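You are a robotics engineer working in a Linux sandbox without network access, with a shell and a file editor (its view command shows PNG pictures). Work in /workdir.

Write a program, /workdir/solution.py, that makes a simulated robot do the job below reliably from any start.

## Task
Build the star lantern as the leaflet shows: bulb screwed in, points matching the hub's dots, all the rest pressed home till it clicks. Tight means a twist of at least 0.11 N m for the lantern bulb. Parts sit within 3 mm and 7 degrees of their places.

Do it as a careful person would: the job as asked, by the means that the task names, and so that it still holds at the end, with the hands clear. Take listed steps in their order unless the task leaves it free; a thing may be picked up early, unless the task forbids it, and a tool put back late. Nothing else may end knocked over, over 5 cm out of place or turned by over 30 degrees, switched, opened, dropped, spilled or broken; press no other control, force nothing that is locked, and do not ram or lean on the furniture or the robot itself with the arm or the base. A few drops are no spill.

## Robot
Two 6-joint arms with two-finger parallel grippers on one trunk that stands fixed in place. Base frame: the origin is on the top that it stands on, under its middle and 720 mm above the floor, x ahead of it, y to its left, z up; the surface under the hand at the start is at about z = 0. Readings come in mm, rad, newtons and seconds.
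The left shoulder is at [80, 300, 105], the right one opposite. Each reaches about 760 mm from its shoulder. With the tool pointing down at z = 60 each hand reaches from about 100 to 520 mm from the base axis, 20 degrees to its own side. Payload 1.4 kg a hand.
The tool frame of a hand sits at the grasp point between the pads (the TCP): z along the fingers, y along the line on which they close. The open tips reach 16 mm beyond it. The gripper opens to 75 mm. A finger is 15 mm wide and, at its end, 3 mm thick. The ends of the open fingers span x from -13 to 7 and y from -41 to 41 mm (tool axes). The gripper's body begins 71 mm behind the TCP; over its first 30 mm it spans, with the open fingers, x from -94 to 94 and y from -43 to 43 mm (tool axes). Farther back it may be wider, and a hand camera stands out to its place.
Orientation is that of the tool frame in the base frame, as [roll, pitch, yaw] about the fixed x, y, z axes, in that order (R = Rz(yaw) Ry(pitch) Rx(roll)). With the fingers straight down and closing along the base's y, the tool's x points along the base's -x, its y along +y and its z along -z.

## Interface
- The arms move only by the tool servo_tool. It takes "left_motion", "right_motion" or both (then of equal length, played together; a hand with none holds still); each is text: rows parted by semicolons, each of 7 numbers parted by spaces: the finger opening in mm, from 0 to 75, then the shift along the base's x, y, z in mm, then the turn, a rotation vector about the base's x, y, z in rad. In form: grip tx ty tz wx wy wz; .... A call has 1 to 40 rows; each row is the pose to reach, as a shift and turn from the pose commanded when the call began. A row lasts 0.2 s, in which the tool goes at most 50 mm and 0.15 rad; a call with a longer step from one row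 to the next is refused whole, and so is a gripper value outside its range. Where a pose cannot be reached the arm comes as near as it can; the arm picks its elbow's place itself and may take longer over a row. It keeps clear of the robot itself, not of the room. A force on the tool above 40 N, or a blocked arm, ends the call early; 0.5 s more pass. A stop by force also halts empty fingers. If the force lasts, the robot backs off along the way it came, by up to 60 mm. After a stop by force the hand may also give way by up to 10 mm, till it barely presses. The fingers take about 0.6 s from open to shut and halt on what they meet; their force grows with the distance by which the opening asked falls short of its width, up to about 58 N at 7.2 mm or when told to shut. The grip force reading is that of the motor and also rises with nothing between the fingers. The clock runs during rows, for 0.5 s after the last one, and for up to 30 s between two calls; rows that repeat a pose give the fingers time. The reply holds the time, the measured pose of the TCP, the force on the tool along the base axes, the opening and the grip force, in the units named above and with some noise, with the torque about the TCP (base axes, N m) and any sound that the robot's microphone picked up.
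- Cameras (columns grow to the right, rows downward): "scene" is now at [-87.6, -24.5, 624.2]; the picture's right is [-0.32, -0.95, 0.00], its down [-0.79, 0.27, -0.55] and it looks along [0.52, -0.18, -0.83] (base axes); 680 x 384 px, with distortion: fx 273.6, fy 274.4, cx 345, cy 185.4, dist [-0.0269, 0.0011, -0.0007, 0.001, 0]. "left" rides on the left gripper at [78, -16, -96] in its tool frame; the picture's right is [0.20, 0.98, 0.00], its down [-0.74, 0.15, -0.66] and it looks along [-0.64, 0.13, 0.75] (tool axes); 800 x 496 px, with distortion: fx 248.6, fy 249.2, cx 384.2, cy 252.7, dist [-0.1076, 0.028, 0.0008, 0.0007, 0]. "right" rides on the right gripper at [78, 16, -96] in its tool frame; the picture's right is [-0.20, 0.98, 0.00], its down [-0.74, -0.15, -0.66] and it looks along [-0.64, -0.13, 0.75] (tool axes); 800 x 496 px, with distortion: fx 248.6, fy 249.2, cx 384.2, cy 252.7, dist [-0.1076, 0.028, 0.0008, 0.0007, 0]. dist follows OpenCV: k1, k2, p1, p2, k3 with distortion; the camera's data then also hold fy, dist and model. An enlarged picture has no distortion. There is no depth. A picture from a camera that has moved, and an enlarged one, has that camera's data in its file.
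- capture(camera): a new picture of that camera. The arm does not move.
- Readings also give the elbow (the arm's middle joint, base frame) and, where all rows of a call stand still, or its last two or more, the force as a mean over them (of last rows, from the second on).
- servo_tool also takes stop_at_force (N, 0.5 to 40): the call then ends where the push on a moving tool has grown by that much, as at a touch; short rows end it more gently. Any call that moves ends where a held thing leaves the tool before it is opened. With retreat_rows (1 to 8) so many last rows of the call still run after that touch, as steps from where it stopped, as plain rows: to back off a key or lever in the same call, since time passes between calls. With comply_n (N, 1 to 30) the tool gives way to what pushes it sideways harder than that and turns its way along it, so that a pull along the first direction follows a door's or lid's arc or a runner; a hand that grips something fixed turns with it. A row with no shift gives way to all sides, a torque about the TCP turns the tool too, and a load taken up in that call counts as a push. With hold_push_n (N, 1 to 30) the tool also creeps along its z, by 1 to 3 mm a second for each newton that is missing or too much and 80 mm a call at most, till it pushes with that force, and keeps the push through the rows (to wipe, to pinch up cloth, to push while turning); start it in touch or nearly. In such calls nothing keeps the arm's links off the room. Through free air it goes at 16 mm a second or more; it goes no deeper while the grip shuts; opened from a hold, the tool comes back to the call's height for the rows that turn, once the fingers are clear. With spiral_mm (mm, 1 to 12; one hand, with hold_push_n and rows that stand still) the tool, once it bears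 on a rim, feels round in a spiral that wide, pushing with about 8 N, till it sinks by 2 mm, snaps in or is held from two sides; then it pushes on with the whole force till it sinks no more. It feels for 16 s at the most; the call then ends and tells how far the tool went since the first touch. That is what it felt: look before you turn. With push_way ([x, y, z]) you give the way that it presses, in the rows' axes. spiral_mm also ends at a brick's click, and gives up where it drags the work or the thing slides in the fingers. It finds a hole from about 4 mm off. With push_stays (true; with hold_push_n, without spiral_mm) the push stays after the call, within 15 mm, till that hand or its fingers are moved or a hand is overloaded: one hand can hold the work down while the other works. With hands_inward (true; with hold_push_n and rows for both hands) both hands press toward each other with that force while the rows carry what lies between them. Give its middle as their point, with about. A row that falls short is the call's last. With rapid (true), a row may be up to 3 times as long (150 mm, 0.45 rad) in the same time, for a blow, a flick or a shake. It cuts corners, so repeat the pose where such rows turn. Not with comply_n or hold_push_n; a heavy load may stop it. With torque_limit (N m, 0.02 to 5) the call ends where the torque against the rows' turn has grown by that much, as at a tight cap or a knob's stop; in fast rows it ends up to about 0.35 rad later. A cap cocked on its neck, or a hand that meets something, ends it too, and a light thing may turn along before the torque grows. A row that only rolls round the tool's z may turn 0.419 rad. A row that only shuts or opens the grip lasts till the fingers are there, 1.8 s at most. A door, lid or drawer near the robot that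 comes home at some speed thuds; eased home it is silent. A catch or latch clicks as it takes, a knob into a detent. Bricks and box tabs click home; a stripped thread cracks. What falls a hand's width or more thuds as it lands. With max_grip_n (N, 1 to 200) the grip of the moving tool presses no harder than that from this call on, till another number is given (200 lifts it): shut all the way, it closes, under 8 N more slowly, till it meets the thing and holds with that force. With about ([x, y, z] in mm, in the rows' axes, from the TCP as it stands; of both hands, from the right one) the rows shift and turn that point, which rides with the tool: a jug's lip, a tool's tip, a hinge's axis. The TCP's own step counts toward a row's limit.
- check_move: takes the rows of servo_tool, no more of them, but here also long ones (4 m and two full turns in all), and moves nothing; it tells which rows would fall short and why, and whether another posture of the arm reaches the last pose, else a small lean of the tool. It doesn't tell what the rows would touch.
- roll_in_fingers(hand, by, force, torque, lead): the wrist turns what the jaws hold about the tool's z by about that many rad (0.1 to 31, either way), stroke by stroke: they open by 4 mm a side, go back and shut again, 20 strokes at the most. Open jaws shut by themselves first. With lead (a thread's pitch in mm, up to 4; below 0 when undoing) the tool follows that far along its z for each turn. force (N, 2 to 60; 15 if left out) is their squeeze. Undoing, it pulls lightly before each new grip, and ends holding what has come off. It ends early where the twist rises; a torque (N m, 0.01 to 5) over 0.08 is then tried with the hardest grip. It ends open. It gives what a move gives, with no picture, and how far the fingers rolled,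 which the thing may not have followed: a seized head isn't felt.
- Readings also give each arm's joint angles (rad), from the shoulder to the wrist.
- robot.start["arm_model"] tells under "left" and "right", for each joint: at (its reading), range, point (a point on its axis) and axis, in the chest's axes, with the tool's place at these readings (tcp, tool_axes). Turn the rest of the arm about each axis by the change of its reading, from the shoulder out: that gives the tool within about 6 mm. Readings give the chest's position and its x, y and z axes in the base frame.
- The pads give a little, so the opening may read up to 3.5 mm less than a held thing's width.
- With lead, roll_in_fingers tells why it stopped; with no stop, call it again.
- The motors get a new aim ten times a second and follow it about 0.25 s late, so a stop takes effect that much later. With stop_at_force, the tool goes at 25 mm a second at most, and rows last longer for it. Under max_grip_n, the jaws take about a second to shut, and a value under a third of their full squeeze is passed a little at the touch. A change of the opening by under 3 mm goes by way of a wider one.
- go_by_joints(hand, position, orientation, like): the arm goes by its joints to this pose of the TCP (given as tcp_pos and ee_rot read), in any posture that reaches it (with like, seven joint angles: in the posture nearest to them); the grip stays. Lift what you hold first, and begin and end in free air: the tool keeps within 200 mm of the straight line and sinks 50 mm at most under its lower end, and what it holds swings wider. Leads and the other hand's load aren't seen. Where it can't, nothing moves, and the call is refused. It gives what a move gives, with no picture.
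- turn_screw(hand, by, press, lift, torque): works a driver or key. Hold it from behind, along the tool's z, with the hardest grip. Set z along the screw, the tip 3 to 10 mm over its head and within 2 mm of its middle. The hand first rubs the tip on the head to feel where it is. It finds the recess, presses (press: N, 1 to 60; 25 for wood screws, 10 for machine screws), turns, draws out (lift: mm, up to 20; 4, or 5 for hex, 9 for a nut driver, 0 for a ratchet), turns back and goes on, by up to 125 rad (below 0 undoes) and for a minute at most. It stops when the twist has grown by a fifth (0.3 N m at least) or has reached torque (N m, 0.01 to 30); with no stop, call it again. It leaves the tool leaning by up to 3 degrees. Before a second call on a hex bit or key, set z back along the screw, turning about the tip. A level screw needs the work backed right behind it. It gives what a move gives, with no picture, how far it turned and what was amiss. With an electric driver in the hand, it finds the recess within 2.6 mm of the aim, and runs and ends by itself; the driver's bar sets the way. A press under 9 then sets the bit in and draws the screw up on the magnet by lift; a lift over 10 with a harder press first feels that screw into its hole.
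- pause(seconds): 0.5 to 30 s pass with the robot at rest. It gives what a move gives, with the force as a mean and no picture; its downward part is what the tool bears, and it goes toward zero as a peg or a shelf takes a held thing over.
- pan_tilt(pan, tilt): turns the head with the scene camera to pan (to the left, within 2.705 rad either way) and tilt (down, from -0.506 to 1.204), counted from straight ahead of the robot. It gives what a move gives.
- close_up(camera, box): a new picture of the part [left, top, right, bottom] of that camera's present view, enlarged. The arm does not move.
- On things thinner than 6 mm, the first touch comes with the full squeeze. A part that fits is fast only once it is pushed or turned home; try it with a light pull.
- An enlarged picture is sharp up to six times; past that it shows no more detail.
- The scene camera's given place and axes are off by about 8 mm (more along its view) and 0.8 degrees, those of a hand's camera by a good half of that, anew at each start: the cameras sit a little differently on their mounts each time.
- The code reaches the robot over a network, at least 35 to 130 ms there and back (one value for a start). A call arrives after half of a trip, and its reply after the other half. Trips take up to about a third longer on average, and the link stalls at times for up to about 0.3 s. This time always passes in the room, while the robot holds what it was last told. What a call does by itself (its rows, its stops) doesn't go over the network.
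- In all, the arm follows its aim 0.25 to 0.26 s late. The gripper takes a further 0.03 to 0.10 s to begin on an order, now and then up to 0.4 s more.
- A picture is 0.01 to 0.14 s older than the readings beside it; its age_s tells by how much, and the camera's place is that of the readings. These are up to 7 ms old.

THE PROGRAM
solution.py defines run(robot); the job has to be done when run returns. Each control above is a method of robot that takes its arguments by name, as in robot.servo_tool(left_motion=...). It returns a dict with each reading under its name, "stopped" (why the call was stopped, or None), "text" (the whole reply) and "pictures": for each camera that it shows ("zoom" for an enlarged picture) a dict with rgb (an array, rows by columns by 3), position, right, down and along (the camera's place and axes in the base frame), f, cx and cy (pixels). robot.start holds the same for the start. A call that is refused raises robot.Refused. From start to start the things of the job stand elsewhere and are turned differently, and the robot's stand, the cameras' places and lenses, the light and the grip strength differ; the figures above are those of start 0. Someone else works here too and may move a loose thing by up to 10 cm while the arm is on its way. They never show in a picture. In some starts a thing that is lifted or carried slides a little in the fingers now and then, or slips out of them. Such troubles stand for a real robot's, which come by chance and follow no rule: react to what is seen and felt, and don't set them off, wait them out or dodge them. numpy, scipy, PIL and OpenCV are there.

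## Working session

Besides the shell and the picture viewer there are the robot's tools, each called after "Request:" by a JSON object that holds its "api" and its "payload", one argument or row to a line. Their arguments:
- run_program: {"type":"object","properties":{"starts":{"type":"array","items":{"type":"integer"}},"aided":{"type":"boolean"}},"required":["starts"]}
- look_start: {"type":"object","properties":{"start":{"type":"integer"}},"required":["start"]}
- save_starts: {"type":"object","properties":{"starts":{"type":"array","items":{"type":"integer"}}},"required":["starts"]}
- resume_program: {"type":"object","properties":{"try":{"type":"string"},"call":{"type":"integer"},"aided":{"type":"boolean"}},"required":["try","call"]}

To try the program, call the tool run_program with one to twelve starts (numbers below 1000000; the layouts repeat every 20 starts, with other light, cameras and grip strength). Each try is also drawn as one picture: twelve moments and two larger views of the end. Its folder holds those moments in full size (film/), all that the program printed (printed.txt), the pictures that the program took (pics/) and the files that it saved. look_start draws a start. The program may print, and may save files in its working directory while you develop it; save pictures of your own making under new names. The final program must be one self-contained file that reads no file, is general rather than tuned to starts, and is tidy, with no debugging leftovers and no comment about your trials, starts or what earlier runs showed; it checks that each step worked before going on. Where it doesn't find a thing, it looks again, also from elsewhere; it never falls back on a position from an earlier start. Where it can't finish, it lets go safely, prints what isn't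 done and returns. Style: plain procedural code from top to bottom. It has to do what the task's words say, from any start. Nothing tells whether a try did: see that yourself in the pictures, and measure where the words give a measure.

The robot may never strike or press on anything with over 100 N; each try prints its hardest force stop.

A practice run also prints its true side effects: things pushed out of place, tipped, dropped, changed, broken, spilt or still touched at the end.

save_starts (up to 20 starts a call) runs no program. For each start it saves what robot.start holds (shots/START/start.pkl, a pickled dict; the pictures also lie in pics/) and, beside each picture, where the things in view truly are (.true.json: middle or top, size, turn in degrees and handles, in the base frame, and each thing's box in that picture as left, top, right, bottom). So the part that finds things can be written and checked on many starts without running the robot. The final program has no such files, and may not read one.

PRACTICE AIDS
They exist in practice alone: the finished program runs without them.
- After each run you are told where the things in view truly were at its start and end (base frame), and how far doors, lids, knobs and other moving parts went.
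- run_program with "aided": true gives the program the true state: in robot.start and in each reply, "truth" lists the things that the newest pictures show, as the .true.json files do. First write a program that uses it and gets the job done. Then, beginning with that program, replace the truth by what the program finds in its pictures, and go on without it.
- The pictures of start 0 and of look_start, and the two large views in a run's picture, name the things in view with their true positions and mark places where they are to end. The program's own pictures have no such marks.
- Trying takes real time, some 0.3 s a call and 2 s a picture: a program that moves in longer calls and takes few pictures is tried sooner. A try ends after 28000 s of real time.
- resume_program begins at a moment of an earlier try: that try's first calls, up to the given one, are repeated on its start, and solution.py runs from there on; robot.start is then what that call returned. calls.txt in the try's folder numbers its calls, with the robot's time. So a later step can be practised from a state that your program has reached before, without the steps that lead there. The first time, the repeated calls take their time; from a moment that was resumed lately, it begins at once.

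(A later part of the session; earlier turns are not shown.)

View /workdir/pics/a.png

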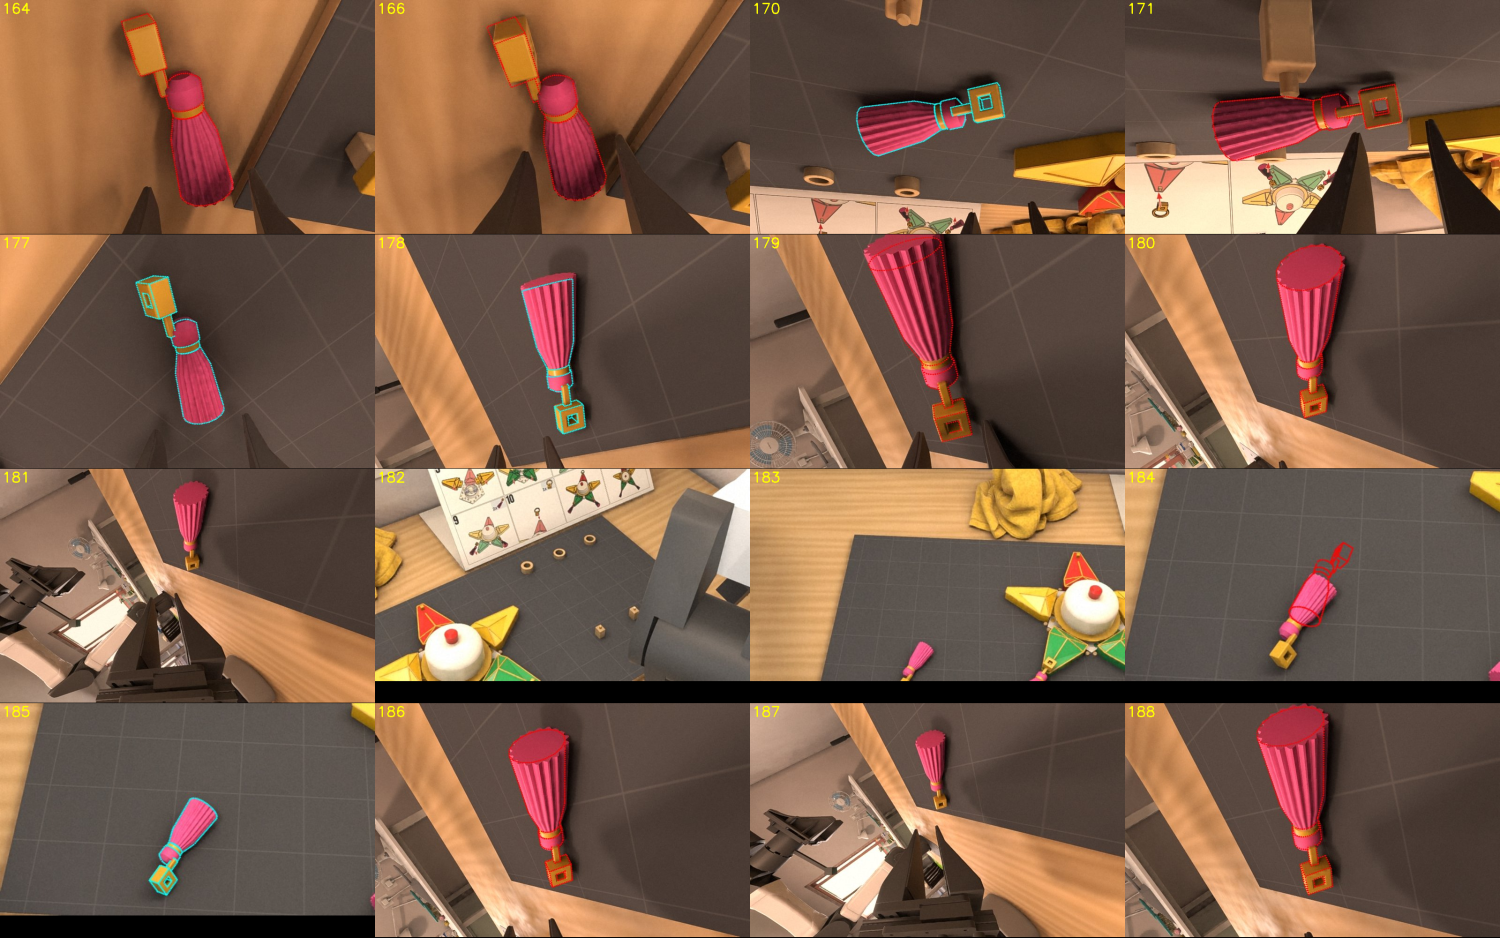

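```bash
cd /workdir/dev; wc -l *.py; cat a_geo.py b_kit.py
```

```text
    23 _t.py
   144 a_geo.py
    34 ana_fric.py
   144 b_kit.py
    14 build.py
   187 c_vis.py
   309 d_arm.py
    59 dbg.py
    21 e1.py
     7 e10.py
    44 e2.py
    28 e3.py
    22 e4.py
    17 e5.py
    49 e6.py
    13 e7.py
    24 e8.py
    26 e9.py
   230 e_find.py
     4 edit.py
   346 f_plan.py
    20 fit_arm.py
    23 fit_fing.py
     9 fit_hub.py
    19 fit_parts.py
   363 g2_mount.py
   382 g_skills.py
   126 h_main.py
    88 hooks.py
    14 lv.py
    11 m.py
    10 mont.py
    16 ov.py
    25 sf.py
    56 shapes.py
    14 t1.py
    36 t_err.py
    49 t_err2.py
    22 t_find.py
    23 t_fing.py
    24 t_light.py
    10 t_maps.py
    16 t_move.py
    27 t_ortho.py
    35 t_plan.py
    15 t_seat.py
    32 t_shape.py
    18 t_tas.py
     7 truth.py
     6 x1.py
    28 x2.py
    42 x3.py
   111 x4.py
    40 xl.py
    60 xlib.py
  3522 total
import functools
import math

import cv2
import numpy as np
from scipy.spatial.transform import Rotation

cv2.setNumThreads(1)


# ---------------------------------------------------------------- frames (4 x 4, mm and rad)

UP = np.array([0.0, 0.0, 1.0])


def frame(place=(0, 0, 0), turn=(0, 0, 0)):
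    T = np.eye(4)
    T[:3, :3] = Rotation.from_rotvec(np.array(turn, float)).as_matrix()
    T[:3, 3] = place
    return T


def shift(x=0.0, y=0.0, z=0.0):
    T = np.eye(4)
    T[:3, 3] = x, y, z
    return T


def spin(axis, degrees):
    i, j = {"x": (1, 2), "y": (2, 0), "z": (0, 1)}[axis]
    c, s = math.cos(math.radians(degrees)), math.sin(math.radians(degrees))
    T = np.eye(4)
    T[i, i], T[i, j], T[j, i], T[j, j] = c, -s, s, c
    return T


def inv(T):
    U = np.eye(4)
    U[:3, :3] = T[:3, :3].T
    U[:3, 3] = -T[:3, :3].T @ T[:3, 3]
    return U


def apply(T, points):
    return np.asarray(points, float) @ T[:3, :3].T + T[:3, 3]


def turn_of(T):
    return Rotation.from_matrix(T[:3, :3]).as_rotvec()


def norm(v):
    return float(np.linalg.norm(v))


def unit(v):
    return v / (np.linalg.norm(v, axis=-1, keepdims=True) + 1e-12)


def angle(a, b):
    return math.degrees(math.acos(np.clip(unit(np.asarray(a, float)) @ unit(np.asarray(b, float)), -1, 1)))


def yaw_of(T):
    return math.degrees(math.atan2(T[1, 0], T[0, 0]))


def wrap(degrees, period=360.0):
    return (degrees + period / 2) % period - period / 2


def turn_between(a, b):
    """The smallest turn, as a rotation vector, that takes direction a to direction b."""
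    return unit(np.cross(a, b)) * math.radians(angle(a, b))


def turned(T, turn, about):
    return frame(about, turn) @ shift(*-np.asarray(about, float)) @ T


# ---------------------------------------------------------------- meshes

ANY, WHITE, GOLD, RED, GREEN, PINK, BLUE, DARK, METAL, WOOD = range(10)


def loft(rings, colours, sharp=None):
    """Quads between rings of equal length. The rings run anticlockwise about the way in which the outer skin goes."""
    rings = np.array(rings, float)
    m, n = rings.shape[:2]
    index = np.arange(m * n).reshape(m, n)
    ahead = np.roll(index, -1, 1)
    quads = np.stack([index[:-1], ahead[:-1], ahead[1:], index[1:]], -1).reshape(-1, 4)
    face = np.arange((m - 1) * n).reshape(m - 1, n)
    across = np.stack([index[1:-1], ahead[1:-1], face[1:], face[:-1]], -1).reshape(-1, 4)
    along = np.stack([index[1:], index[:-1], face, np.roll(face, 1, 1)], -1).reshape(-1, 4)
    creases = np.isin(np.repeat(np.arange(1, m - 1), n), range(m) if sharp is None else sharp)
    return dict(points=rings.reshape(-1, 3), quads=quads, colour=np.repeat(np.broadcast_to(colours, m - 1), n),
                edges=np.vstack([across, along]), crease=np.r_[creases, np.full(len(along), n <= 6)])


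def lathe(profile, colours, sharp=None, n=24, at=np.eye(4)):
    a = np.arange(n) * 2 * np.pi / n
    return loft([apply(at, np.c_[r * np.cos(a), r * np.sin(a), np.full(n, z)]) for r, z in profile], colours, sharp)


def level(outline, z):
    return np.c_[outline, np.full(len(outline), z)]


def prism(outline, low, high, colour, sharp=None):
    middle = np.broadcast_to(np.mean(outline, 0), np.shape(outline))
    return loft([level(middle, low), level(outline, low), level(outline, high), level(middle, high)], colour, sharp)


def oblong(x0, x1, half):
    return np.array([[x0, -half], [x1, -half], [x1, half], [x0, half]], float)


def disc(x, y, z, r, colour, around):
    return lathe([(r + 0.3, z + 0.02), (r, z + 0.03), (0, z + 0.04)], [around, colour], n=12, at=shift(x, y))


def wire(a, b, r, colour):
    a, b = np.array(a, float), np.array(b, float)
    at = frame(a, turn_between([0, 0, 1], b - a))
    return lathe([(r, z) for z in np.linspace(0, norm(b - a), 2 + int(abs(b[2] - a[2]) / 3))], colour, [], 8, at)


def moved(mesh, T):
    return dict(mesh, points=apply(T, mesh["points"]))


def join(*pieces):
    points, quads, edges, p, q = [], [], [], 0, 0
    for piece in pieces:
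        points.append(piece["points"])
        quads.append(piece["quads"] + p)
        edges.append(piece["edges"] + [p, p, q, q])
        p, q = p + len(piece["points"]), q + len(piece["quads"])
    return dict(points=np.vstack(points), quads=np.vstack(quads), edges=np.vstack(edges),
                colour=np.concatenate([piece["colour"] for piece in pieces]),
                crease=np.concatenate([piece["crease"] for piece in pieces]))


from a_geo import *
# ---------------------------------------------------------------- the kit
# The hub's frame lies under its middle on the board, x toward the red side. A point's frame lies under the middle of
# its broad end, x toward its tip. A tassel's and the loop's lie under the square hole, x away from the star.

BOARD_TOP = 9.0
FAR_WALL, SIDE_WALL = 372.0, 640.0
LEAFLET, SHIRT = (174.0, -524.0, -98.0), (178.0, -30.0, 175.0)  # behind the board: near edge, right end, left end
SIDE_COLOURS = (RED, GOLD, GREEN, GREEN, GOLD)


def hub_mesh():
    corners = np.radians(36 + 72 * np.arange(5))
    pieces = [prism(61.8 * np.c_[np.cos(corners), np.sin(corners)], 0.7, 5, WHITE),
              lathe([(32, 5), (32, 19.6), (29, 19.6), (29, 5)], WHITE, n=32),
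              lathe([(7, 5), (7, 18.3), (5.7, 18.3), (5.7, 5)], METAL, n=16)]
    for s in (-1, 1):
        pieces.append(lathe([(8.7, 5), (8.7, 14.9), (6.3, 14.9), (6.3, 5)], WHITE, n=20, at=shift(y=18.5 * s)))
        for k, colour in enumerate(SIDE_COLOURS):
            pieces.append(moved(disc(45, 22.5 * s, 5.3, 3.55, colour, WHITE), spin("z", 72 * k)))
            pieces.append(lathe([(3, 5), (3, 11.9), (2, 12.8), (0, 12.8)], WHITE, [2], 10, spin("z", 72 * k) @ shift(41.5, 8 * s)))
    return join(*pieces)


def point_mesh(colour):
    rim = np.array([[0, -27], [13.5, -27], [73.7, -4.9], [73.7, 4.9], [13.5, 27], [0, 27]], float)
    trim = level(rim + 0.36 * np.array([[-1, -1], [0, -1], [1, -1], [1, 1], [0, 1], [-1, 1]]), 15.75)
    apex, ridge = [14, 0, 25.2], [54, 0, 16]
    roof = loft(np.linspace(level(np.array([rim[0], rim[1], ridge[:2], rim[4], rim[5]]), 15.6), np.tile([14, 0, 24.7], (5, 1)), 5), colour)
    roof["crease"][:] = False
    pieces = [prism(rim, 0.1, 15.6, colour, [1]), prism(oblong(-17.5, 0, 16.15), 5.3, 10.85, colour), roof]
    pieces += [disc(-9.4, y, 10.85, 3.3, DARK, colour) for y in (-8, 8)]
    pieces += [wire(trim[k], trim[k - 1], 1, GOLD) for k in range(6)]
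    pieces += [wire(trim[k], apex, 1, GOLD) for k in (0, 1, 4, 5)] + [wire(apex, ridge, 1, GOLD)]
    if colour != GOLD:
        pieces.append(loft([level(oblong(64 - half, 64 + half, half), z) for half, z in ((2.5, 15.6), (2.5, 20.6), (1.6, 21.6), (0, 21.6))],
                           GOLD, [2]))
    return join(*pieces)


def eye_mesh():
    outer, inner = oblong(-6.85, 6.85, 6.85), oblong(-2.8, 2.8, 2.8)
    between = (outer + inner) / 2
    return loft([level(between, 0.4), level(outer, 0.4), level(outer, 9.5), level(inner, 9.5), level(inner, 0.4),
                 level(between, 0.4)], GOLD)


TASSEL_AXIS = shift(z=-4.3) @ spin("y", 90)


def tassel_mesh():
    body = [(0, 14), (4, 14), (6.9, 16), (6.9, 23.3), (6.2, 23.3), (6.2, 26.8), (6, 26.8), (9.8, 37.9), (12.4, 65), (0, 65)]
    return join(eye_mesh(), prism(oblong(6.85, 17.8, 1.85), 1.2, 4.2, GOLD, []),
                lathe(body, [PINK] * 3 + [GOLD] * 3 + [PINK] * 3, [3, 6, 8], 16, TASSEL_AXIS))


def loop_mesh():
    hoop = [(10, 0.8), (12.1, 0.8), (12.1, 3.7), (8.4, 3.7), (8.4, 0.8), (10, 0.8)]
    return join(eye_mesh(), lathe(hoop, GOLD, at=shift(17.5)))


def finger_mesh(gap):
    """Both fingers in the tool's frame, up to where they meet the gripper's body."""
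    pieces = []
    for s in (1, -1):
        rings = []
        for z, back, front, thick, inset in ((-58, -75, 8.5, 27, 3), (-40, -51, 8.4, 16.9, 1.6), (-12, -26.5, 7.6, 6.3, 0),
                                             (15, -6.2, 7, 2.2, 0), (16, -4.2, 5, 1.9, 0)):
            section = (np.array([[back, inset], [front, inset], [front, thick], [back, inset + 1.5]]) + [0, gap / 2 + 0.2]) * [1, s]
            rings.append(level(section[::s], z))
        pieces.append(loft(rings + [np.tile(rings[-1].mean(0), (4, 1))], DARK))
        pieces[-1]["crease"][:] = False
    return join(*pieces)


def board_mesh():
    """The board with the pins round the hub, its cups and its posts, in the hub's frame."""
    pieces = [prism(oblong(-158, 162, 380), -BOARD_TOP, 0, DARK)]
    for k in range(5):
        pieces += [lathe([(3.1, 0), (3.1, 4.8), (0, 4.8)], WOOD, n=8, at=spin("z", 72 * k) @ shift(53.5, y)) for y in (-32, 32)]
    pieces += [lathe([(10, 0), (10, high), (0, high)], WOOD, n=12, at=shift(110, y)) for y, high in ((-190, 12), (-255, 8), (-320, 8))]
    pieces += [moved(prism(oblong(-6, 6, 6), 0, 19, WOOD), shift(-70, y)) for y in (-200, -265)]
    pieces.append(moved(prism(oblong(-17, 17, 6), 0, 15, WOOD), shift(-107, -330)))
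    return join(*pieces)


def leaflet_mesh():
    near, right, left = LEAFLET
    ys = np.linspace(left, right, 9)
    section = np.c_[np.repeat([0, 2], len(ys)), np.r_[ys, ys[::-1]]]
    return loft([level(section + [near + 0.36 * z, 0], z) for z in np.linspace(25, 266, 7)], WHITE)


HUB, BOARD, LEAFLET_SHEET = hub_mesh(), board_mesh(), leaflet_mesh()
MESH = {
    "hub": HUB,
    "bulb": lathe([(0, 0), (2.9, 0), (5, 1.7), (5, 10), (6, 10), (9, 11.8), (9, 25.9), (7.5, 31), (4, 34), (0, 34)],
                  [METAL] * 3 + [WHITE] * 6, [3, 8]),
    "battery": lathe([(0, 0), (5.5, 0), (6, 0.6), (6, 19.6), (6, 27.65), (5.5, 28.3), (2.2, 28.3), (2.2, 29.5), (0, 29.5)],
                     [BLUE] * 3 + [METAL] * 5, [3, 4, 5]),
    "red point": point_mesh(RED),
    "yellow point": point_mesh(GOLD),
    "green point": point_mesh(GREEN),
    "ring": lathe([(40, 0.6), (49.2, 0.6), (49.2, 2.4), (35.6, 2.4), (35.6, 19.4), (32.2, 19.4), (32.2, 0.6), (40, 0.6)],
                  GOLD, [2, 4, 5], 32),
    "dome": join(lathe([(0, 0), (39, 0), (39, 27.2), (36.9, 33.6), (27, 40), (16, 44), (0, 45)], WHITE, [], 32),
                 lathe([(8.7, 43), (8.7, 55.4), (4.7, 59.5), (0, 59.5)], RED, [], 16)),
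    "tassel": tassel_mesh(),
    "loop": loop_mesh(),
}
# For fitting edges; those of the bulb's glass are often in deep shade.
EDGES = dict(MESH, bulb=dict(MESH["bulb"], colour=np.full(len(MESH["bulb"]["colour"]), METAL)))
MIDDLE = {kind: (mesh["points"].min(0) + mesh["points"].max(0)) / 2 for kind, mesh in MESH.items()}
RADIUS = {kind: np.linalg.norm(mesh["points"] - MIDDLE[kind], axis=1).max() for kind, mesh in MESH.items()}
ROUND = ("bulb", "battery", "ring", "dome")


def point_seat(side):
    return spin("z", 72 * side) @ shift(50.8)


# The leaflet's steps in their order, each with its seat in the hub's frame.
STEPS = [("bulb", shift(z=10.5)), ("battery", shift(0, -18.5, 5)), ("battery", shift(0, 18.5, 5)),
         ("red point", point_seat(0)), ("yellow point", point_seat(1)), ("yellow point", point_seat(4)),
         ("green point", point_seat(2)), ("green point", point_seat(3)), ("ring", shift(z=13)), ("dome", shift(z=16.3)),
         ("tassel", point_seat(2) @ shift(64, 0, 16)), ("tassel", point_seat(3) @ shift(64, 0, 16)),
         ("loop", point_seat(0) @ shift(64, 0, 16))]


def resting(kind, attitude):
    """The pose of a part that lies so turned on the level z = 0, with its middle over the origin."""
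    x, y, _ = apply(attitude, MIDDLE[kind])
    return shift(-x, -y, -apply(attitude, MESH[kind]["points"])[:, 2].min()) @ attitude


def ways_to_lie(kind):
    """The poses in which a part may be found: for each attitude a list of them, every 20 degrees round."""
    attitudes = [np.eye(4)]
    if kind == "tassel":
        attitudes = [spin("y", -5) @ spin("x", roll) for roll in (0, 70, -70, 180)] + [spin("y", 90)]
    elif kind in ("bulb", "battery"):
        attitudes.append(spin("y", 90))
    return [[resting(kind, spin("z", yaw) @ attitude) for yaw in (range(0, 360, 20) if kind not in ROUND or attitude[2, 2] < 0.5 else [0])]
            for attitude in attitudes]
```

```bash
cd /workdir/dev; cat c_vis.py d_arm.py
```

```text
from a_geo import *
# ---------------------------------------------------------------- pictures

def ramp(v, zero, one):
    return np.clip((v - np.float32(zero)) / np.float32(one - zero), 0, 1)


def colour_maps(rgb):
    """How well each pixel fits each colour of the kit, from 0 to 1."""
    rgb = cv2.GaussianBlur(rgb, (0, 0), 0.8)
    (red, green, blue), (hue, sat, val) = cv2.split(rgb), cv2.split(cv2.cvtColor(rgb, cv2.COLOR_RGB2HSV))
    hue = np.where(hue > 290, hue - 360, hue)
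    lit = ramp(val, 10, 25)

    def band(a, b, c, d, pale, full):
        return ramp(hue, a, b) * ramp(hue, d, c) * ramp(sat, pale, full) * lit

    maps = np.ones((10,) + hue.shape, np.float32)
    maps[GOLD] = band(26, 34, 56, 66, 0.58, 0.72)
    maps[RED] = band(-14, -8, 12, 22, 0.45, 0.62)
    maps[GREEN] = band(62, 85, 170, 190, 0.14, 0.28)
    maps[WHITE] = ramp(sat, 0.45, 0.35) * ramp(val, 70, 110) * (1 - band(60, 75, 170, 190, 0.12, 0.22))
    maps[PINK] = band(-50, -38, -14, -8, 0.35, 0.5)
    maps[BLUE] = ramp((blue - green) / (blue + green + 10), 0.02, 0.07) * ramp(blue / (red + 1), 0.68, 0.85)
    maps[DARK] = ramp(val, 110, 60)
    maps[METAL] = ramp(sat, 0.7, 0.45)
    maps[WOOD] = band(12, 22, 38, 46, 0.25, 0.38) * ramp(sat, 0.74, 0.62)
    return maps


def make_view(picture):
    rgb = picture["rgb"].astype(np.float32)
    log = np.log(cv2.GaussianBlur(rgb, (0, 0), 0.9) + 14)
    grey = log.mean(2, keepdims=True)
    return dict(f=picture["f"], centre=np.array([picture["cx"], picture["cy"]]), rgb=picture["rgb"],
                size=np.array(rgb.shape[1::-1]), tone=2 * log - 1.3 * grey, maps=colour_maps(rgb))


def pixels(view, points):
    """Pixels of points that are given in the camera's frame."""
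    return view["centre"] + view["f"] * points[..., :2] / np.maximum(points[..., 2:], 5)


def facing(points, quads):
    corners = points[quads]
    normals = unit(np.cross(corners[:, 2] - corners[:, 0], corners[:, 3] - corners[:, 1]))
    return normals, np.einsum("ij,ij->i", normals, corners.mean(1)) < -1e-6


def hidden(spots, points, quads, margin):
    """Which spots lie behind one of the quads (all in the camera's frame)."""
    quads = quads[facing(points, quads)[1] & (points[quads, 2].min(1) > 5)]
    if not len(quads) or not len(spots):
        return np.zeros(len(spots), bool)
    flat, aim = points[:, :2] / np.maximum(points[:, 2:], 5), spots[:, :2] / spots[:, 2:]
    low, high = flat[quads].min(1), flat[quads].max(1)
    i, j = np.nonzero((aim[:, None, 0] >= low[:, 0]) & (aim[:, None, 0] <= high[:, 0]) &
                      (aim[:, None, 1] >= low[:, 1]) & (aim[:, None, 1] <= high[:, 1]))
    covered = np.zeros(len(spots), bool)
    for corners in ([0, 1, 2], [0, 2, 3]):
        tri = quads[j][:, corners]
        d = flat[tri] - aim[i, None]
        e = np.roll(d, -1, 1)
        w = np.roll(d[..., 0] * e[..., 1] - d[..., 1] * e[..., 0], -1, 1)
        total = w.sum(1)
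        inside = (w <= 0).all(1) & (total < -1e-12)
        depth = total[inside] / (w[inside] / points[tri[inside], 2]).sum(1)
        covered[i[inside][depth < spots[i[inside], 2] - margin]] = True
    return covered


def outline(view, mesh, T, covers=(), count=420):
    """Spots on the visible edges of a mesh at T (camera frame), with their normals in the picture and the colours
    to be expected on either side."""
    points = apply(T, mesh["points"])
    normals, front = facing(points, mesh["quads"])
    a, b, left, right = mesh["edges"].T
    colour = mesh["colour"]
    bent = np.einsum("ij,ij->i", normals[left], normals[right]) < 0.87
    rim = front[left] != front[right]
    sight = -unit(points[a])
    open_ = np.minimum(np.einsum("ij,ij->i", normals[left], sight), np.einsum("ij,ij->i", normals[right], sight)) > 0.1
    crease = open_ & mesh["crease"] & (bent | (colour[left] != colour[right]))
    real = np.abs(normals).sum(1) > 0.5
    at = pixels(view, points)
    shown = ((np.maximum(at[a], at[b]) > 0) & (np.minimum(at[a], at[b]) < view["size"])).all(1)
    used = np.flatnonzero((rim | crease) & real[left] & real[right] & shown & (np.minimum(points[a, 2], points[b, 2]) > 10))
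    span = at[b[used]] - at[a[used]]
    ends = np.cumsum(np.linalg.norm(span, axis=1))
    marks = np.arange(1.0, ends[-1], max(3.0, ends[-1] / (1.5 * count))) if len(used) else np.zeros(0)
    k = np.searchsorted(ends, marks)
    edge, part = used[k], 1 - (ends[k] - marks) / np.linalg.norm(span[k], axis=1)
    spots = points[a[edge]] * (1 - part[:, None]) + points[b[edge]] * part[:, None]
    normal = unit(span[k]) @ [[0, -1], [1, 0]]
    inner, outer = np.where(front[left[edge]], colour[left[edge]], ANY), np.where(front[right[edge]], colour[right[edge]], ANY)
    flip = ~front[left[edge]]
    inner, outer, normal[flip] = np.where(flip, outer, inner), np.where(flip, ANY, outer), -normal[flip]
    place = pixels(view, spots)
    keep = ((place > 3) & (place < view["size"] - 4)).all(1)
    aside = np.c_[normal, np.zeros(len(spots))] * spots[:, 2:] / view["f"]
    keep[keep] = ~hidden((spots - aside * rim[edge, None])[keep], points, mesh["quads"], 0.6)
    for other, U in covers:
        for side in (-4, 4):
            keep[keep] = ~hidden((spots + side * aside)[keep], apply(U, other["points"]), other["quads"], 0.0)
    return dict(spots=apply(inv(T), spots[keep]), normal=normal[keep], inner=inner[keep], outer=outer[keep],
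                edge=edge[keep], part=part[keep], share=keep.mean() if len(keep) else 0.0)


def read_at(image, places):
    places = places.astype(np.float32)
    return cv2.remap(image, places[..., 0], places[..., 1], cv2.INTER_LINEAR, borderMode=cv2.BORDER_REPLICATE)


def edge_candidates(view, line, T, reach):
    """Along each spot's normal: where the picture has edges, and how well their colours fit."""
    place, normal = pixels(view, apply(T, line["spots"])), line["normal"]
    steps = np.arange(-reach - 3, reach + 4)
    path = place[:, None] + steps[None, :, None] * normal[:, None]
    side = (normal @ [[0, 1], [-1, 0]])[:, None] * 1.5
    tone = (read_at(view["tone"], path) + read_at(view["tone"], path + side) + read_at(view["tone"], path - side)) / 3
    slope = np.linalg.norm(tone[:, 2:] - tone[:, :-2], axis=2)
    before, here, after = slope[:, 1:-3], slope[:, 2:-2], slope[:, 3:-1]
    offset = steps[3:-3] + np.clip(0.5 * (before - after) / np.minimum(before - 2 * here + after, -1e-6), -0.5, 0.5)
    fit = np.ones(here.shape, np.float32)
    for colour in np.unique(np.r_[line["inner"], line["outer"]]):
        rows = (line["inner"] == colour) | (line["outer"] == colour)
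        if colour != ANY:
            seen = read_at(view["maps"][colour], path[rows])
            inside, outside = np.maximum(seen[:, 6:], seen[:, 5:-1]), np.maximum(seen[:, :-6], seen[:, 1:-5])
            is_in, is_out = (line["inner"][rows] == colour)[:, None], (line["outer"][rows] == colour)[:, None]
            fit[rows] *= np.where(is_in, 0.08 + 0.92 * inside, 1) * np.where(is_out, 0.08 + 0.92 * outside, 1)
            if colour not in (DARK, METAL):
                fit[rows] *= np.where(is_in & ~is_out, 1 - 0.5 * seen[:, :-6], 1)
    worth = np.where((here > before) & (here >= after), ramp(here, 0.012, 0.09) * (0.7 + 0.3 * ramp(here, 0.1, 0.4)), 0)
    return place, offset, worth * fit


def pick_edges(offset, worth, now, width):
    score = worth * np.exp(-0.5 * ((offset - now[:, None]) / width) ** 2)
    rows, best = np.arange(len(now)), score.argmax(1)
    return offset[rows, best] - now, score[rows, best]


def fit_pose(view, mesh, T, stiff=None, reaches=(14, 7, 4), covers=(), prior=None):
    """Moves T (camera frame) till the mesh's edges lie on the picture's. stiff is the information matrix that ties
    it to the prior, for a shift and turn in the prior's axes. Gives the pose, the share of edges found and the
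    information matrix of the picture alone."""
    prior = T if prior is None else prior
    stiff = spread(30, 20) if stiff is None else stiff
    quality, known = 0.0, np.zeros((6, 6))
    for reach in reaches:
        line = outline(view, mesh, T, covers)
        if len(line["spots"]) < 12:
            return T, 0.0, np.zeros((6, 6))
        place, offset, worth = edge_candidates(view, line, T, reach)
        for width in np.geomspace(0.7 * reach, max(1.0, 0.22 * reach), 5):
            points = apply(T, line["spots"])
            miss, weight = pick_edges(offset, worth, ((pixels(view, points) - place) * line["normal"]).sum(1), width)
            pull = np.c_[line["normal"], -(line["normal"] * points[:, :2]).sum(1) / points[:, 2]] * view["f"] / points[:, 2:]
            pull = pull @ T[:3, :3]
            J = np.c_[pull, np.cross(line["spots"], pull)]
            weight = weight * min(1.0, 60 / len(weight)) / max(1.0, 0.5 * width) ** 2
            known = J.T @ (J * weight[:, None])
            off = inv(prior) @ T
            step = np.linalg.solve(known + stiff, J.T @ (weight * miss) - stiff @ np.r_[off[:3, 3], turn_of(off)])
            T = T @ frame(step[:3], step[3:])
        now = ((pixels(view, apply(T, line["spots"])) - place) * line["normal"]).sum(1)
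        quality = float(pick_edges(offset, worth, now, 1.6)[1].mean())
    return T, quality, known


def spread(mm, degrees):
    return np.diag(1 / np.r_[np.broadcast_to(mm, 3), np.radians(np.broadcast_to(degrees, 3))] ** 2)


def paint(view, mesh, T, scale, canvas=None):
    """The mesh at T (camera frame) as a picture of colour numbers."""
    if canvas is None:
        canvas = np.zeros(np.round(view["size"][::-1] * scale).astype(int), np.uint8)
    points = apply(T, mesh["points"])
    shown = np.flatnonzero(facing(points, mesh["quads"])[1] & (points[mesh["quads"], 2].min(1) > 5))
    corners = np.round(((pixels(view, points) + 0.5) * scale - 0.5) * 8).astype(np.int32)[mesh["quads"]]
    for i in shown[np.argsort(-points[mesh["quads"][shown], 2].mean(1))]:
        cv2.fillConvexPoly(canvas, corners[i], int(mesh["colour"][i]), shift=3)
    return canvas


from b_kit import *
from c_vis import *
# ---------------------------------------------------------------- the arms

HANDS = ("left", "right")
MIRROR = {"left": -1, "right": 1}
LOWEST = np.array([-2.0, -1.0, 0.55, -1.535, 0.3, -2.059])
HIGHEST = np.array([2.0, 2.059, 3.0, 1.535, 2.84, 2.059])
UPPER_ARM, FOREARM, WRIST_LINK, ELBOW_BEND = 264.0, 252.24, 74.1, 0.2402
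WRIST_TO_TOOL = np.array([44.0, 0.0, 166.2])
STIFFNESS = np.array([80.0, 80.0, 80.0, 10.0, 10.0, 10.0])
FRICTION_LAG = np.array([4.0, 13.0, 8.0, 8.0, 7.5, 5.0]) * 1e-3
DOWN = np.diag([-1.0, 1.0, -1.0, 1.0])


def shoulder(hand):
    return np.array([60.0, -300.0 * MIRROR[hand], 105.1])


def tool_at(hand, q):
    pitch = q[1] + q[2] + q[3]
    bends = np.array([q[1], q[1] + q[2] - ELBOW_BEND, pitch])
    links = np.array([UPPER_ARM, FOREARM, WRIST_LINK])
    q = np.degrees(q)
    return (shift(*shoulder(hand)) @ spin("z", q[0]) @ shift(20 + links @ np.sin(bends), 0, links @ np.cos(bends)) @
            spin("y", math.degrees(pitch)) @ spin("x", MIRROR[hand] * (q[4] - 90)) @ spin("z", MIRROR[hand] * q[5]) @
            shift(*WRIST_TO_TOOL))


def joints_for(hand, T):
    """The joint angles that put the tool at T (one pose or many); not numbers beyond the arm's length."""
    x, y, z = (T[..., :3, 3] - T[..., :3, :3] @ WRIST_TO_TOOL - shoulder(hand)).T
    swing = np.arctan2(y, x)
    aside = np.cos(swing) * T[..., 1, :3].T - np.sin(swing) * T[..., 0, :3].T
    pitch = np.arctan2(np.cos(swing) * T[..., 0, 2] + np.sin(swing) * T[..., 1, 2], T[..., 2, 2]) % (2 * np.pi)
    out, up = np.hypot(x, y) - 20 - WRIST_LINK * np.sin(pitch), z - WRIST_LINK * np.cos(pitch)
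    cosine = (out * out + up * up - UPPER_ARM ** 2 - FOREARM ** 2) / (2 * UPPER_ARM * FOREARM)
    elbow = np.arccos(np.where(np.abs(cosine) <= 1, cosine, np.nan))
    lift = np.arctan2(out, up) - np.arctan2(FOREARM * np.sin(elbow), UPPER_ARM + FOREARM * np.cos(elbow))
    return np.array([swing, lift, elbow + ELBOW_BEND, pitch - lift - elbow - ELBOW_BEND,
                     np.pi / 2 - MIRROR[hand] * np.arcsin(np.clip(aside[2], -1, 1)), MIRROR[hand] * np.arctan2(aside[0], aside[1])]).T


def joint_room(q):
    """How far the nearest joint is from its limit; below 0 where the arm can't get there."""
    return np.fmax(np.minimum(q - LOWEST, HIGHEST - q).min(-1), -1.0)


def jacobian(hand, q, point):
    """How a point that rides with the tool (tool's frame) shifts, and the tool turns, per rad of each joint."""
    T = tool_at(hand, q)
    columns = []
    for step in np.eye(6) * 1e-5:
        U = tool_at(hand, q + step)
        W = U[:3, :3] @ T[:3, :3].T
        columns.append(np.r_[apply(U, point) - apply(T, point), W[2, 1], W[0, 2], W[1, 0]] / 1e-5)
    return np.array(columns).T


# ---------------------------------------------------------------- calibration
# One vector holds what differs from the readings: for each arm its joints' offsets, their sag under weight and its
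# camera's seat; the scene camera's seat; and the hub's x, y and yaw. Every sight of the hub refines it.

OFFSET = {"left": slice(0, 6), "right": slice(16, 22)}
SAG = {"left": slice(6, 10), "right": slice(22, 26)}
SEAT = {"left": slice(10, 16), "right": slice(26, 32), "scene": slice(32, 38)}
HUB_PLACE = slice(38, 41)


def first_doubts():
    arm = np.r_[np.radians([1.5, 2, 2, 3, 3, 3]), np.radians([1, 1, 1.5, 1.5]), 5, 5, 6, np.radians([0.5] * 3)]
    return np.diag(np.r_[arm, arm, 6, 6, 10, np.radians([0.7] * 3), 30, 30, 0.1] ** 2)


def joint_errors(hand, q, cal):
    _, lift, elbow, wrist, side, _ = q.T
    forearm, pitch = np.sin(lift + elbow - ELBOW_BEND), np.sin(lift + elbow + wrist)
    levers = np.array([np.sin(lift) + 0.7 * forearm + 0.3 * pitch, forearm + 0.4 * pitch, pitch, -np.cos(side)]).T
    return cal[OFFSET[hand]] + (cal[SAG[hand]] * levers) @ np.eye(6)[1:5]


def true_tool(hand, q, cal):
    return tool_at(hand, q + joint_errors(hand, q, cal))


def true_joints(hand, T, cal):
    """The readings at which the tool truly is at T."""
    q = joints_for(hand, T)
    return q - joint_errors(hand, q - cal[OFFSET[hand]], cal)


def hub_pose(cal):
    x, y, yaw = cal[HUB_PLACE]
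    return shift(x, y, BOARD_TOP) @ spin("z", math.degrees(yaw))


def camera_pose(view, cal):
    seat = frame(cal[SEAT[view["camera"]]][:3], cal[SEAT[view["camera"]]][3:])
    if view["camera"] == "scene":
        return view["given"] @ seat
    return true_tool(view["camera"], view["joints"], cal) @ view["mount"] @ seat


def learn(job, view, expected, seen, known, play):
    """Refines the calibration by a pose that was seen in a view. expected gives that pose for a calibration, known is
    the picture's information, and play tells whether the joints' backlash lies in between."""
    def miss(cal):
        off = inv(seen) @ expected(cal)
        return np.r_[off[:3, 3], turn_of(off)]

    cal = job["cal"]
    for _ in range(2):
        here = miss(cal)
        J = np.array([(miss(cal + step) - here) / 1e-5 for step in np.eye(len(cal)) * 1e-5]).T
        noise = np.linalg.inv(known + spread(50, 30)) + np.linalg.inv(spread(0.3, 0.1))
        if play:
            noise += J[:, OFFSET[view["camera"]]] @ J[:, OFFSET[view["camera"]]].T * 0.003 ** 2
        gain = job["doubts"] @ J.T @ np.linalg.inv(J @ job["doubts"] @ J.T + noise)
        cal = job["cal"] - gain @ (here + J @ (job["cal"] - cal))
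    job["cal"], job["doubts"] = cal, job["doubts"] - gain @ J @ job["doubts"]
    view["pose"] = camera_pose(view, cal)


def learn_from_hub(job, view, seen, known):
    learn(job, view, lambda cal: inv(camera_pose(view, cal)) @ hub_pose(cal), seen, known, view["camera"] != "scene")


# ---------------------------------------------------------------- moving

def read_pose(reading, hand):
    T = shift(*reading[hand + "_tcp_pos"])
    T[:3, :3] = Rotation.from_euler("xyz", reading[hand + "_ee_rot"]).as_matrix()
    return T


def joints(job, hand):
    return joints_for(hand, read_pose(job["reading"], hand))


def tool(job, hand):
    return true_tool(hand, joints(job, hand), job["cal"])


def gap(job, hand):
    return job["reading"][hand + "_finger_gap"]


def listen(job, reply):
    job["clicks"] += any(line.startswith("heard") and ("snap" in line or "click" in line) for line in reply["text"].splitlines())
    dbg_reading(job, reply)
    return reply


def take_reading(job, reading):
    job["reading"] = listen(job, reading)
    return reading


def play_rows(job, hand, aims, grip=None, **options):
    """Commands a row of joint aims, and tells whether it ran to its end. The commanded pose is kept as its lead over
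    the readings."""
    arm = job[hand]
    grips = np.broadcast_to(np.clip(arm["grip"] if grip is None else grip, 0, 75), len(aims))
    before = joints(job, hand)
    origin = tool_at(hand, before + arm["lead"])
    rows = []
    for aim, opening in zip(aims, grips):
        T = tool_at(hand, aim)
        rows.append(" ".join("%.4f" % v for v in (opening, *(T[:3, 3] - origin[:3, 3]), *turn_of(T @ inv(origin)))))
    try:
        reading = take_reading(job, job["robot"].servo_tool(**{hand + "_motion": ";".join(rows)}, **options))
    except job["robot"].Refused:
        dbg_note("REFUSED", rows)
        return False
    whole = not reading["stopped"] and "out of reach" not in reading["text"]
    arm["grip"] = float(grips[-1])
    arm["lead"] = aims[-1] - joints(job, hand) if whole else np.zeros(6)
    return whole


def play_path(job, hand, aims, grip=None):
    """Commands any number of joint aims, in calls that turn the tool by less than half a turn."""
    poses = [tool_at(hand, q) for q in aims]
    turn = sum(norm(turn_of(b @ inv(a))) for a, b in zip(poses, poses[1:]))
    pieces = np.array_split(aims, math.ceil(len(aims) / (40 if turn < 2.7 else 20)))
    return all(play_rows(job, hand, piece, grip) for piece in pieces)


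def glide(job, hand, path, grip=None, mm=45.0, rad=0.13, ease=True):
    """Moves through free air along a path of joint angles, each joint led by what its friction holds it back. If
    something else holds the arm back, it stops leaning on that and gives False."""
    arm = job[hand]
    start = joints(job, hand)
    fine = np.vstack([np.linspace(a, b, 2 + int(np.abs(b - a).max() / 0.02))[1:] for a, b in zip([start, *path], path)])
    leads, lead, last = [], np.clip(arm["lead"], -1.3 * FRICTION_LAG, 1.3 * FRICTION_LAG), start
    for q in fine:
        lead = np.where(np.abs(q - last) > 2e-4 + 0.04 * np.abs(q - last).max(), np.sign(q - last) * FRICTION_LAG, lead)
        leads.append(lead)
        last = q
    aims = np.vstack([start + arm["lead"], fine + leads])
    poses = np.array([tool_at(hand, q) for q in aims])
    turns = np.arccos(np.clip((np.einsum("ijk,ijk->i", poses[1:, :3, :3], poses[:-1, :3, :3]) - 1) / 2, -1, 1))
    paces = [np.linalg.norm(np.diff(poses[:, :3, 3], axis=0), axis=1) / mm, turns / rad, np.abs(np.diff(aims, axis=0)).max(1) / 0.16]
    clock = np.r_[0, np.cumsum(np.max(paces, 0) + 1e-9)]
    ticks = np.linspace(0, clock[-1], 1 + math.ceil(clock[-1]))[1:]
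    if ease and clock[-1] > 0.5:
        ticks = np.r_[ticks[:-1], clock[-1] - 0.25 * ticks[0], clock[-1]]
    if not play_path(job, hand, np.array([np.interp(ticks, clock, aims[:, j]) for j in range(6)]).T, grip):
        return False
    held_back = norm(turn_of(poses[-1] @ inv(read_pose(job["reading"], hand)))) > 0.09
    if held_back:
        dbg_note("HELD BACK", (joints(job, hand) - aims[-1]).round(3), aims[-1].round(2))
        play_path(job, hand, np.linspace(aims[-1], joints(job, hand), 4)[1:])
    went = joints(job, hand) - start
    trust = np.where(np.abs(went) > 0.06, 0.6, 0.2 * (np.abs(went) > 0.003))
    arm["lead"] = np.clip(arm["lead"] + trust * (leads[-1] - arm["lead"]), -2.5 * FRICTION_LAG, 2.5 * FRICTION_LAG)
    return not held_back


def line_to(job, hand, T):
    """Joint angles along the straight way from the tool's true pose to T; None if the arm can't follow it."""
    now = tool(job, hand)
    way, turn = T[:3, 3] - now[:3, 3], turn_of(T @ inv(now))
    path = [true_joints(hand, shift(*way * k) @ turned(now, turn * k, now[:3, 3]), job["cal"])
            for k in np.linspace(0, 1, 2 + int(norm(way) / 15 + norm(turn) / 0.1))[1:]]
    return path if min(map(joint_room, path)) > min(0.01, joint_room(joints(job, hand)) - 0.01) else None


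def bear_on(job, hand, steps, point):
    """Moves in touch with the work. Each step gives the tool's pose, the force that a point of it (tool's frame) is to
    put on the work, and the rows that it takes. The soft joints are led by the torque of that force."""
    aims, last = [joints(job, hand) + job[hand]["lead"]], joints(job, hand)
    lag = np.clip(job[hand]["lead"], -FRICTION_LAG, FRICTION_LAG)
    for T, force, rows in steps:
        q = true_joints(hand, T, job["cal"])
        if joint_room(q) < 0.005:
            return False
        lag = np.where(np.abs(q - last) > 0.001, np.sign(q - last) * FRICTION_LAG, lag)
        aim = q + lag + jacobian(hand, q, point)[:3].T @ force / 1000 / STIFFNESS
        step = inv(tool_at(hand, aims[-1])) @ tool_at(hand, aim)
        aims += list(np.linspace(aims[-1], aim, 1 + max(rows, math.ceil(norm(step[:3, 3]) / 35), math.ceil(norm(turn_of(step)) / 0.125)))[1:])
        last = q
    return play_path(job, hand, np.array(aims[1:]))


def set_grip(job, hand, opening, **options):
    return any(play_rows(job, hand, [joints(job, hand) + job[hand]["lead"]], opening, **options) for _ in range(3))


# ---------------------------------------------------------------- looking

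def given_pose(picture):
    pose = np.eye(4)
    pose[:3] = np.c_[picture["right"], picture["down"], picture["along"], picture["position"]]
    return frame(pose[:3, 3], turn_of(pose))


def camera_now(job, camera):
    """A view without a picture: where the camera is at present."""
    view = dict(camera=camera, given=job["scene_pose"])
    if camera != "scene":
        view.update(joints=joints(job, camera), mount=job[camera]["mount"])
    view["pose"] = camera_pose(view, job["cal"])
    return view


def enlarge(job, camera, low, high):
    """A view of this box of the camera's picture, at most six times enlarged; taken again if the arm was still swaying."""
    size = np.array(job["robot"].start["pictures"][camera]["rgb"].shape[1::-1])
    low, high = np.maximum(low, 0), np.minimum(high, size)
    if (high - low < 8).any():
        return None
    half = np.maximum(high - low, size / 6) / 2
    middle = np.clip((low + high) / 2, half, size - half)
    box = [int(v) for v in (*np.ceil(middle - half), *np.floor(middle + half))]
    for _ in range(4):
        picture = listen(job, job["robot"].close_up(camera=camera, box=box))["pictures"]["zoom"]
        if camera == "scene":
            job["scene_pose"] = given_pose(picture)
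        if camera == "scene" or math.dist(picture["position"], (read_pose(job["reading"], camera) @ job[camera]["mount"])[:3, 3]) < 2.2:
            break
        dbg_skip(picture)
        take_reading(job, job["robot"].pause(seconds=0.8))
    view = dict(camera_now(job, camera), **make_view(picture))
    dbg_view(job, view, picture)
    return view


def look(job, camera, points, margin):
    """An enlarged view that holds the points (base frame) with a margin in mm; None if they are out of sight."""
    lens = job["robot"].start["pictures"][camera]
    local = apply(inv(camera_now(job, camera)["pose"]), np.reshape(points, (-1, 3)))
    local = local[local[:, 2] > 15]
    if not len(local):
        return None
    flat = local[:, :2] / local[:, 2:]
    flat = np.vstack([flat + s * margin / local[:, 2:] for s in (-1, 1)])
    r2 = np.minimum((flat ** 2).sum(1, keepdims=True), 3)
    place = flat * (1 + lens["dist"][0] * r2 + lens["dist"][1] * r2 ** 2) * lens["f"] + [lens["cx"], lens["cy"]]
    return enlarge(job, camera, place.min(0), place.max(0))


def scene_view(job, place, width):
    """Turns the head to a place and takes a view that is about so many mm wide there."""
    lens = job["robot"].start["pictures"]["scene"]
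    x, y, z = sight = np.asarray(place, float) - [lens["position"][0], 0, lens["position"][2]]
    take_reading(job, job["robot"].pan_tilt(pan=math.atan2(y, x), tilt=min(1.2, math.atan2(-z, math.hypot(x, y)))))
    half = np.array([0.5, 0.283]) * lens["f"] * width / norm(sight)
    return enlarge(job, "scene", [lens["cx"], lens["cy"]] - half, [lens["cx"], lens["cy"]] + half)
```

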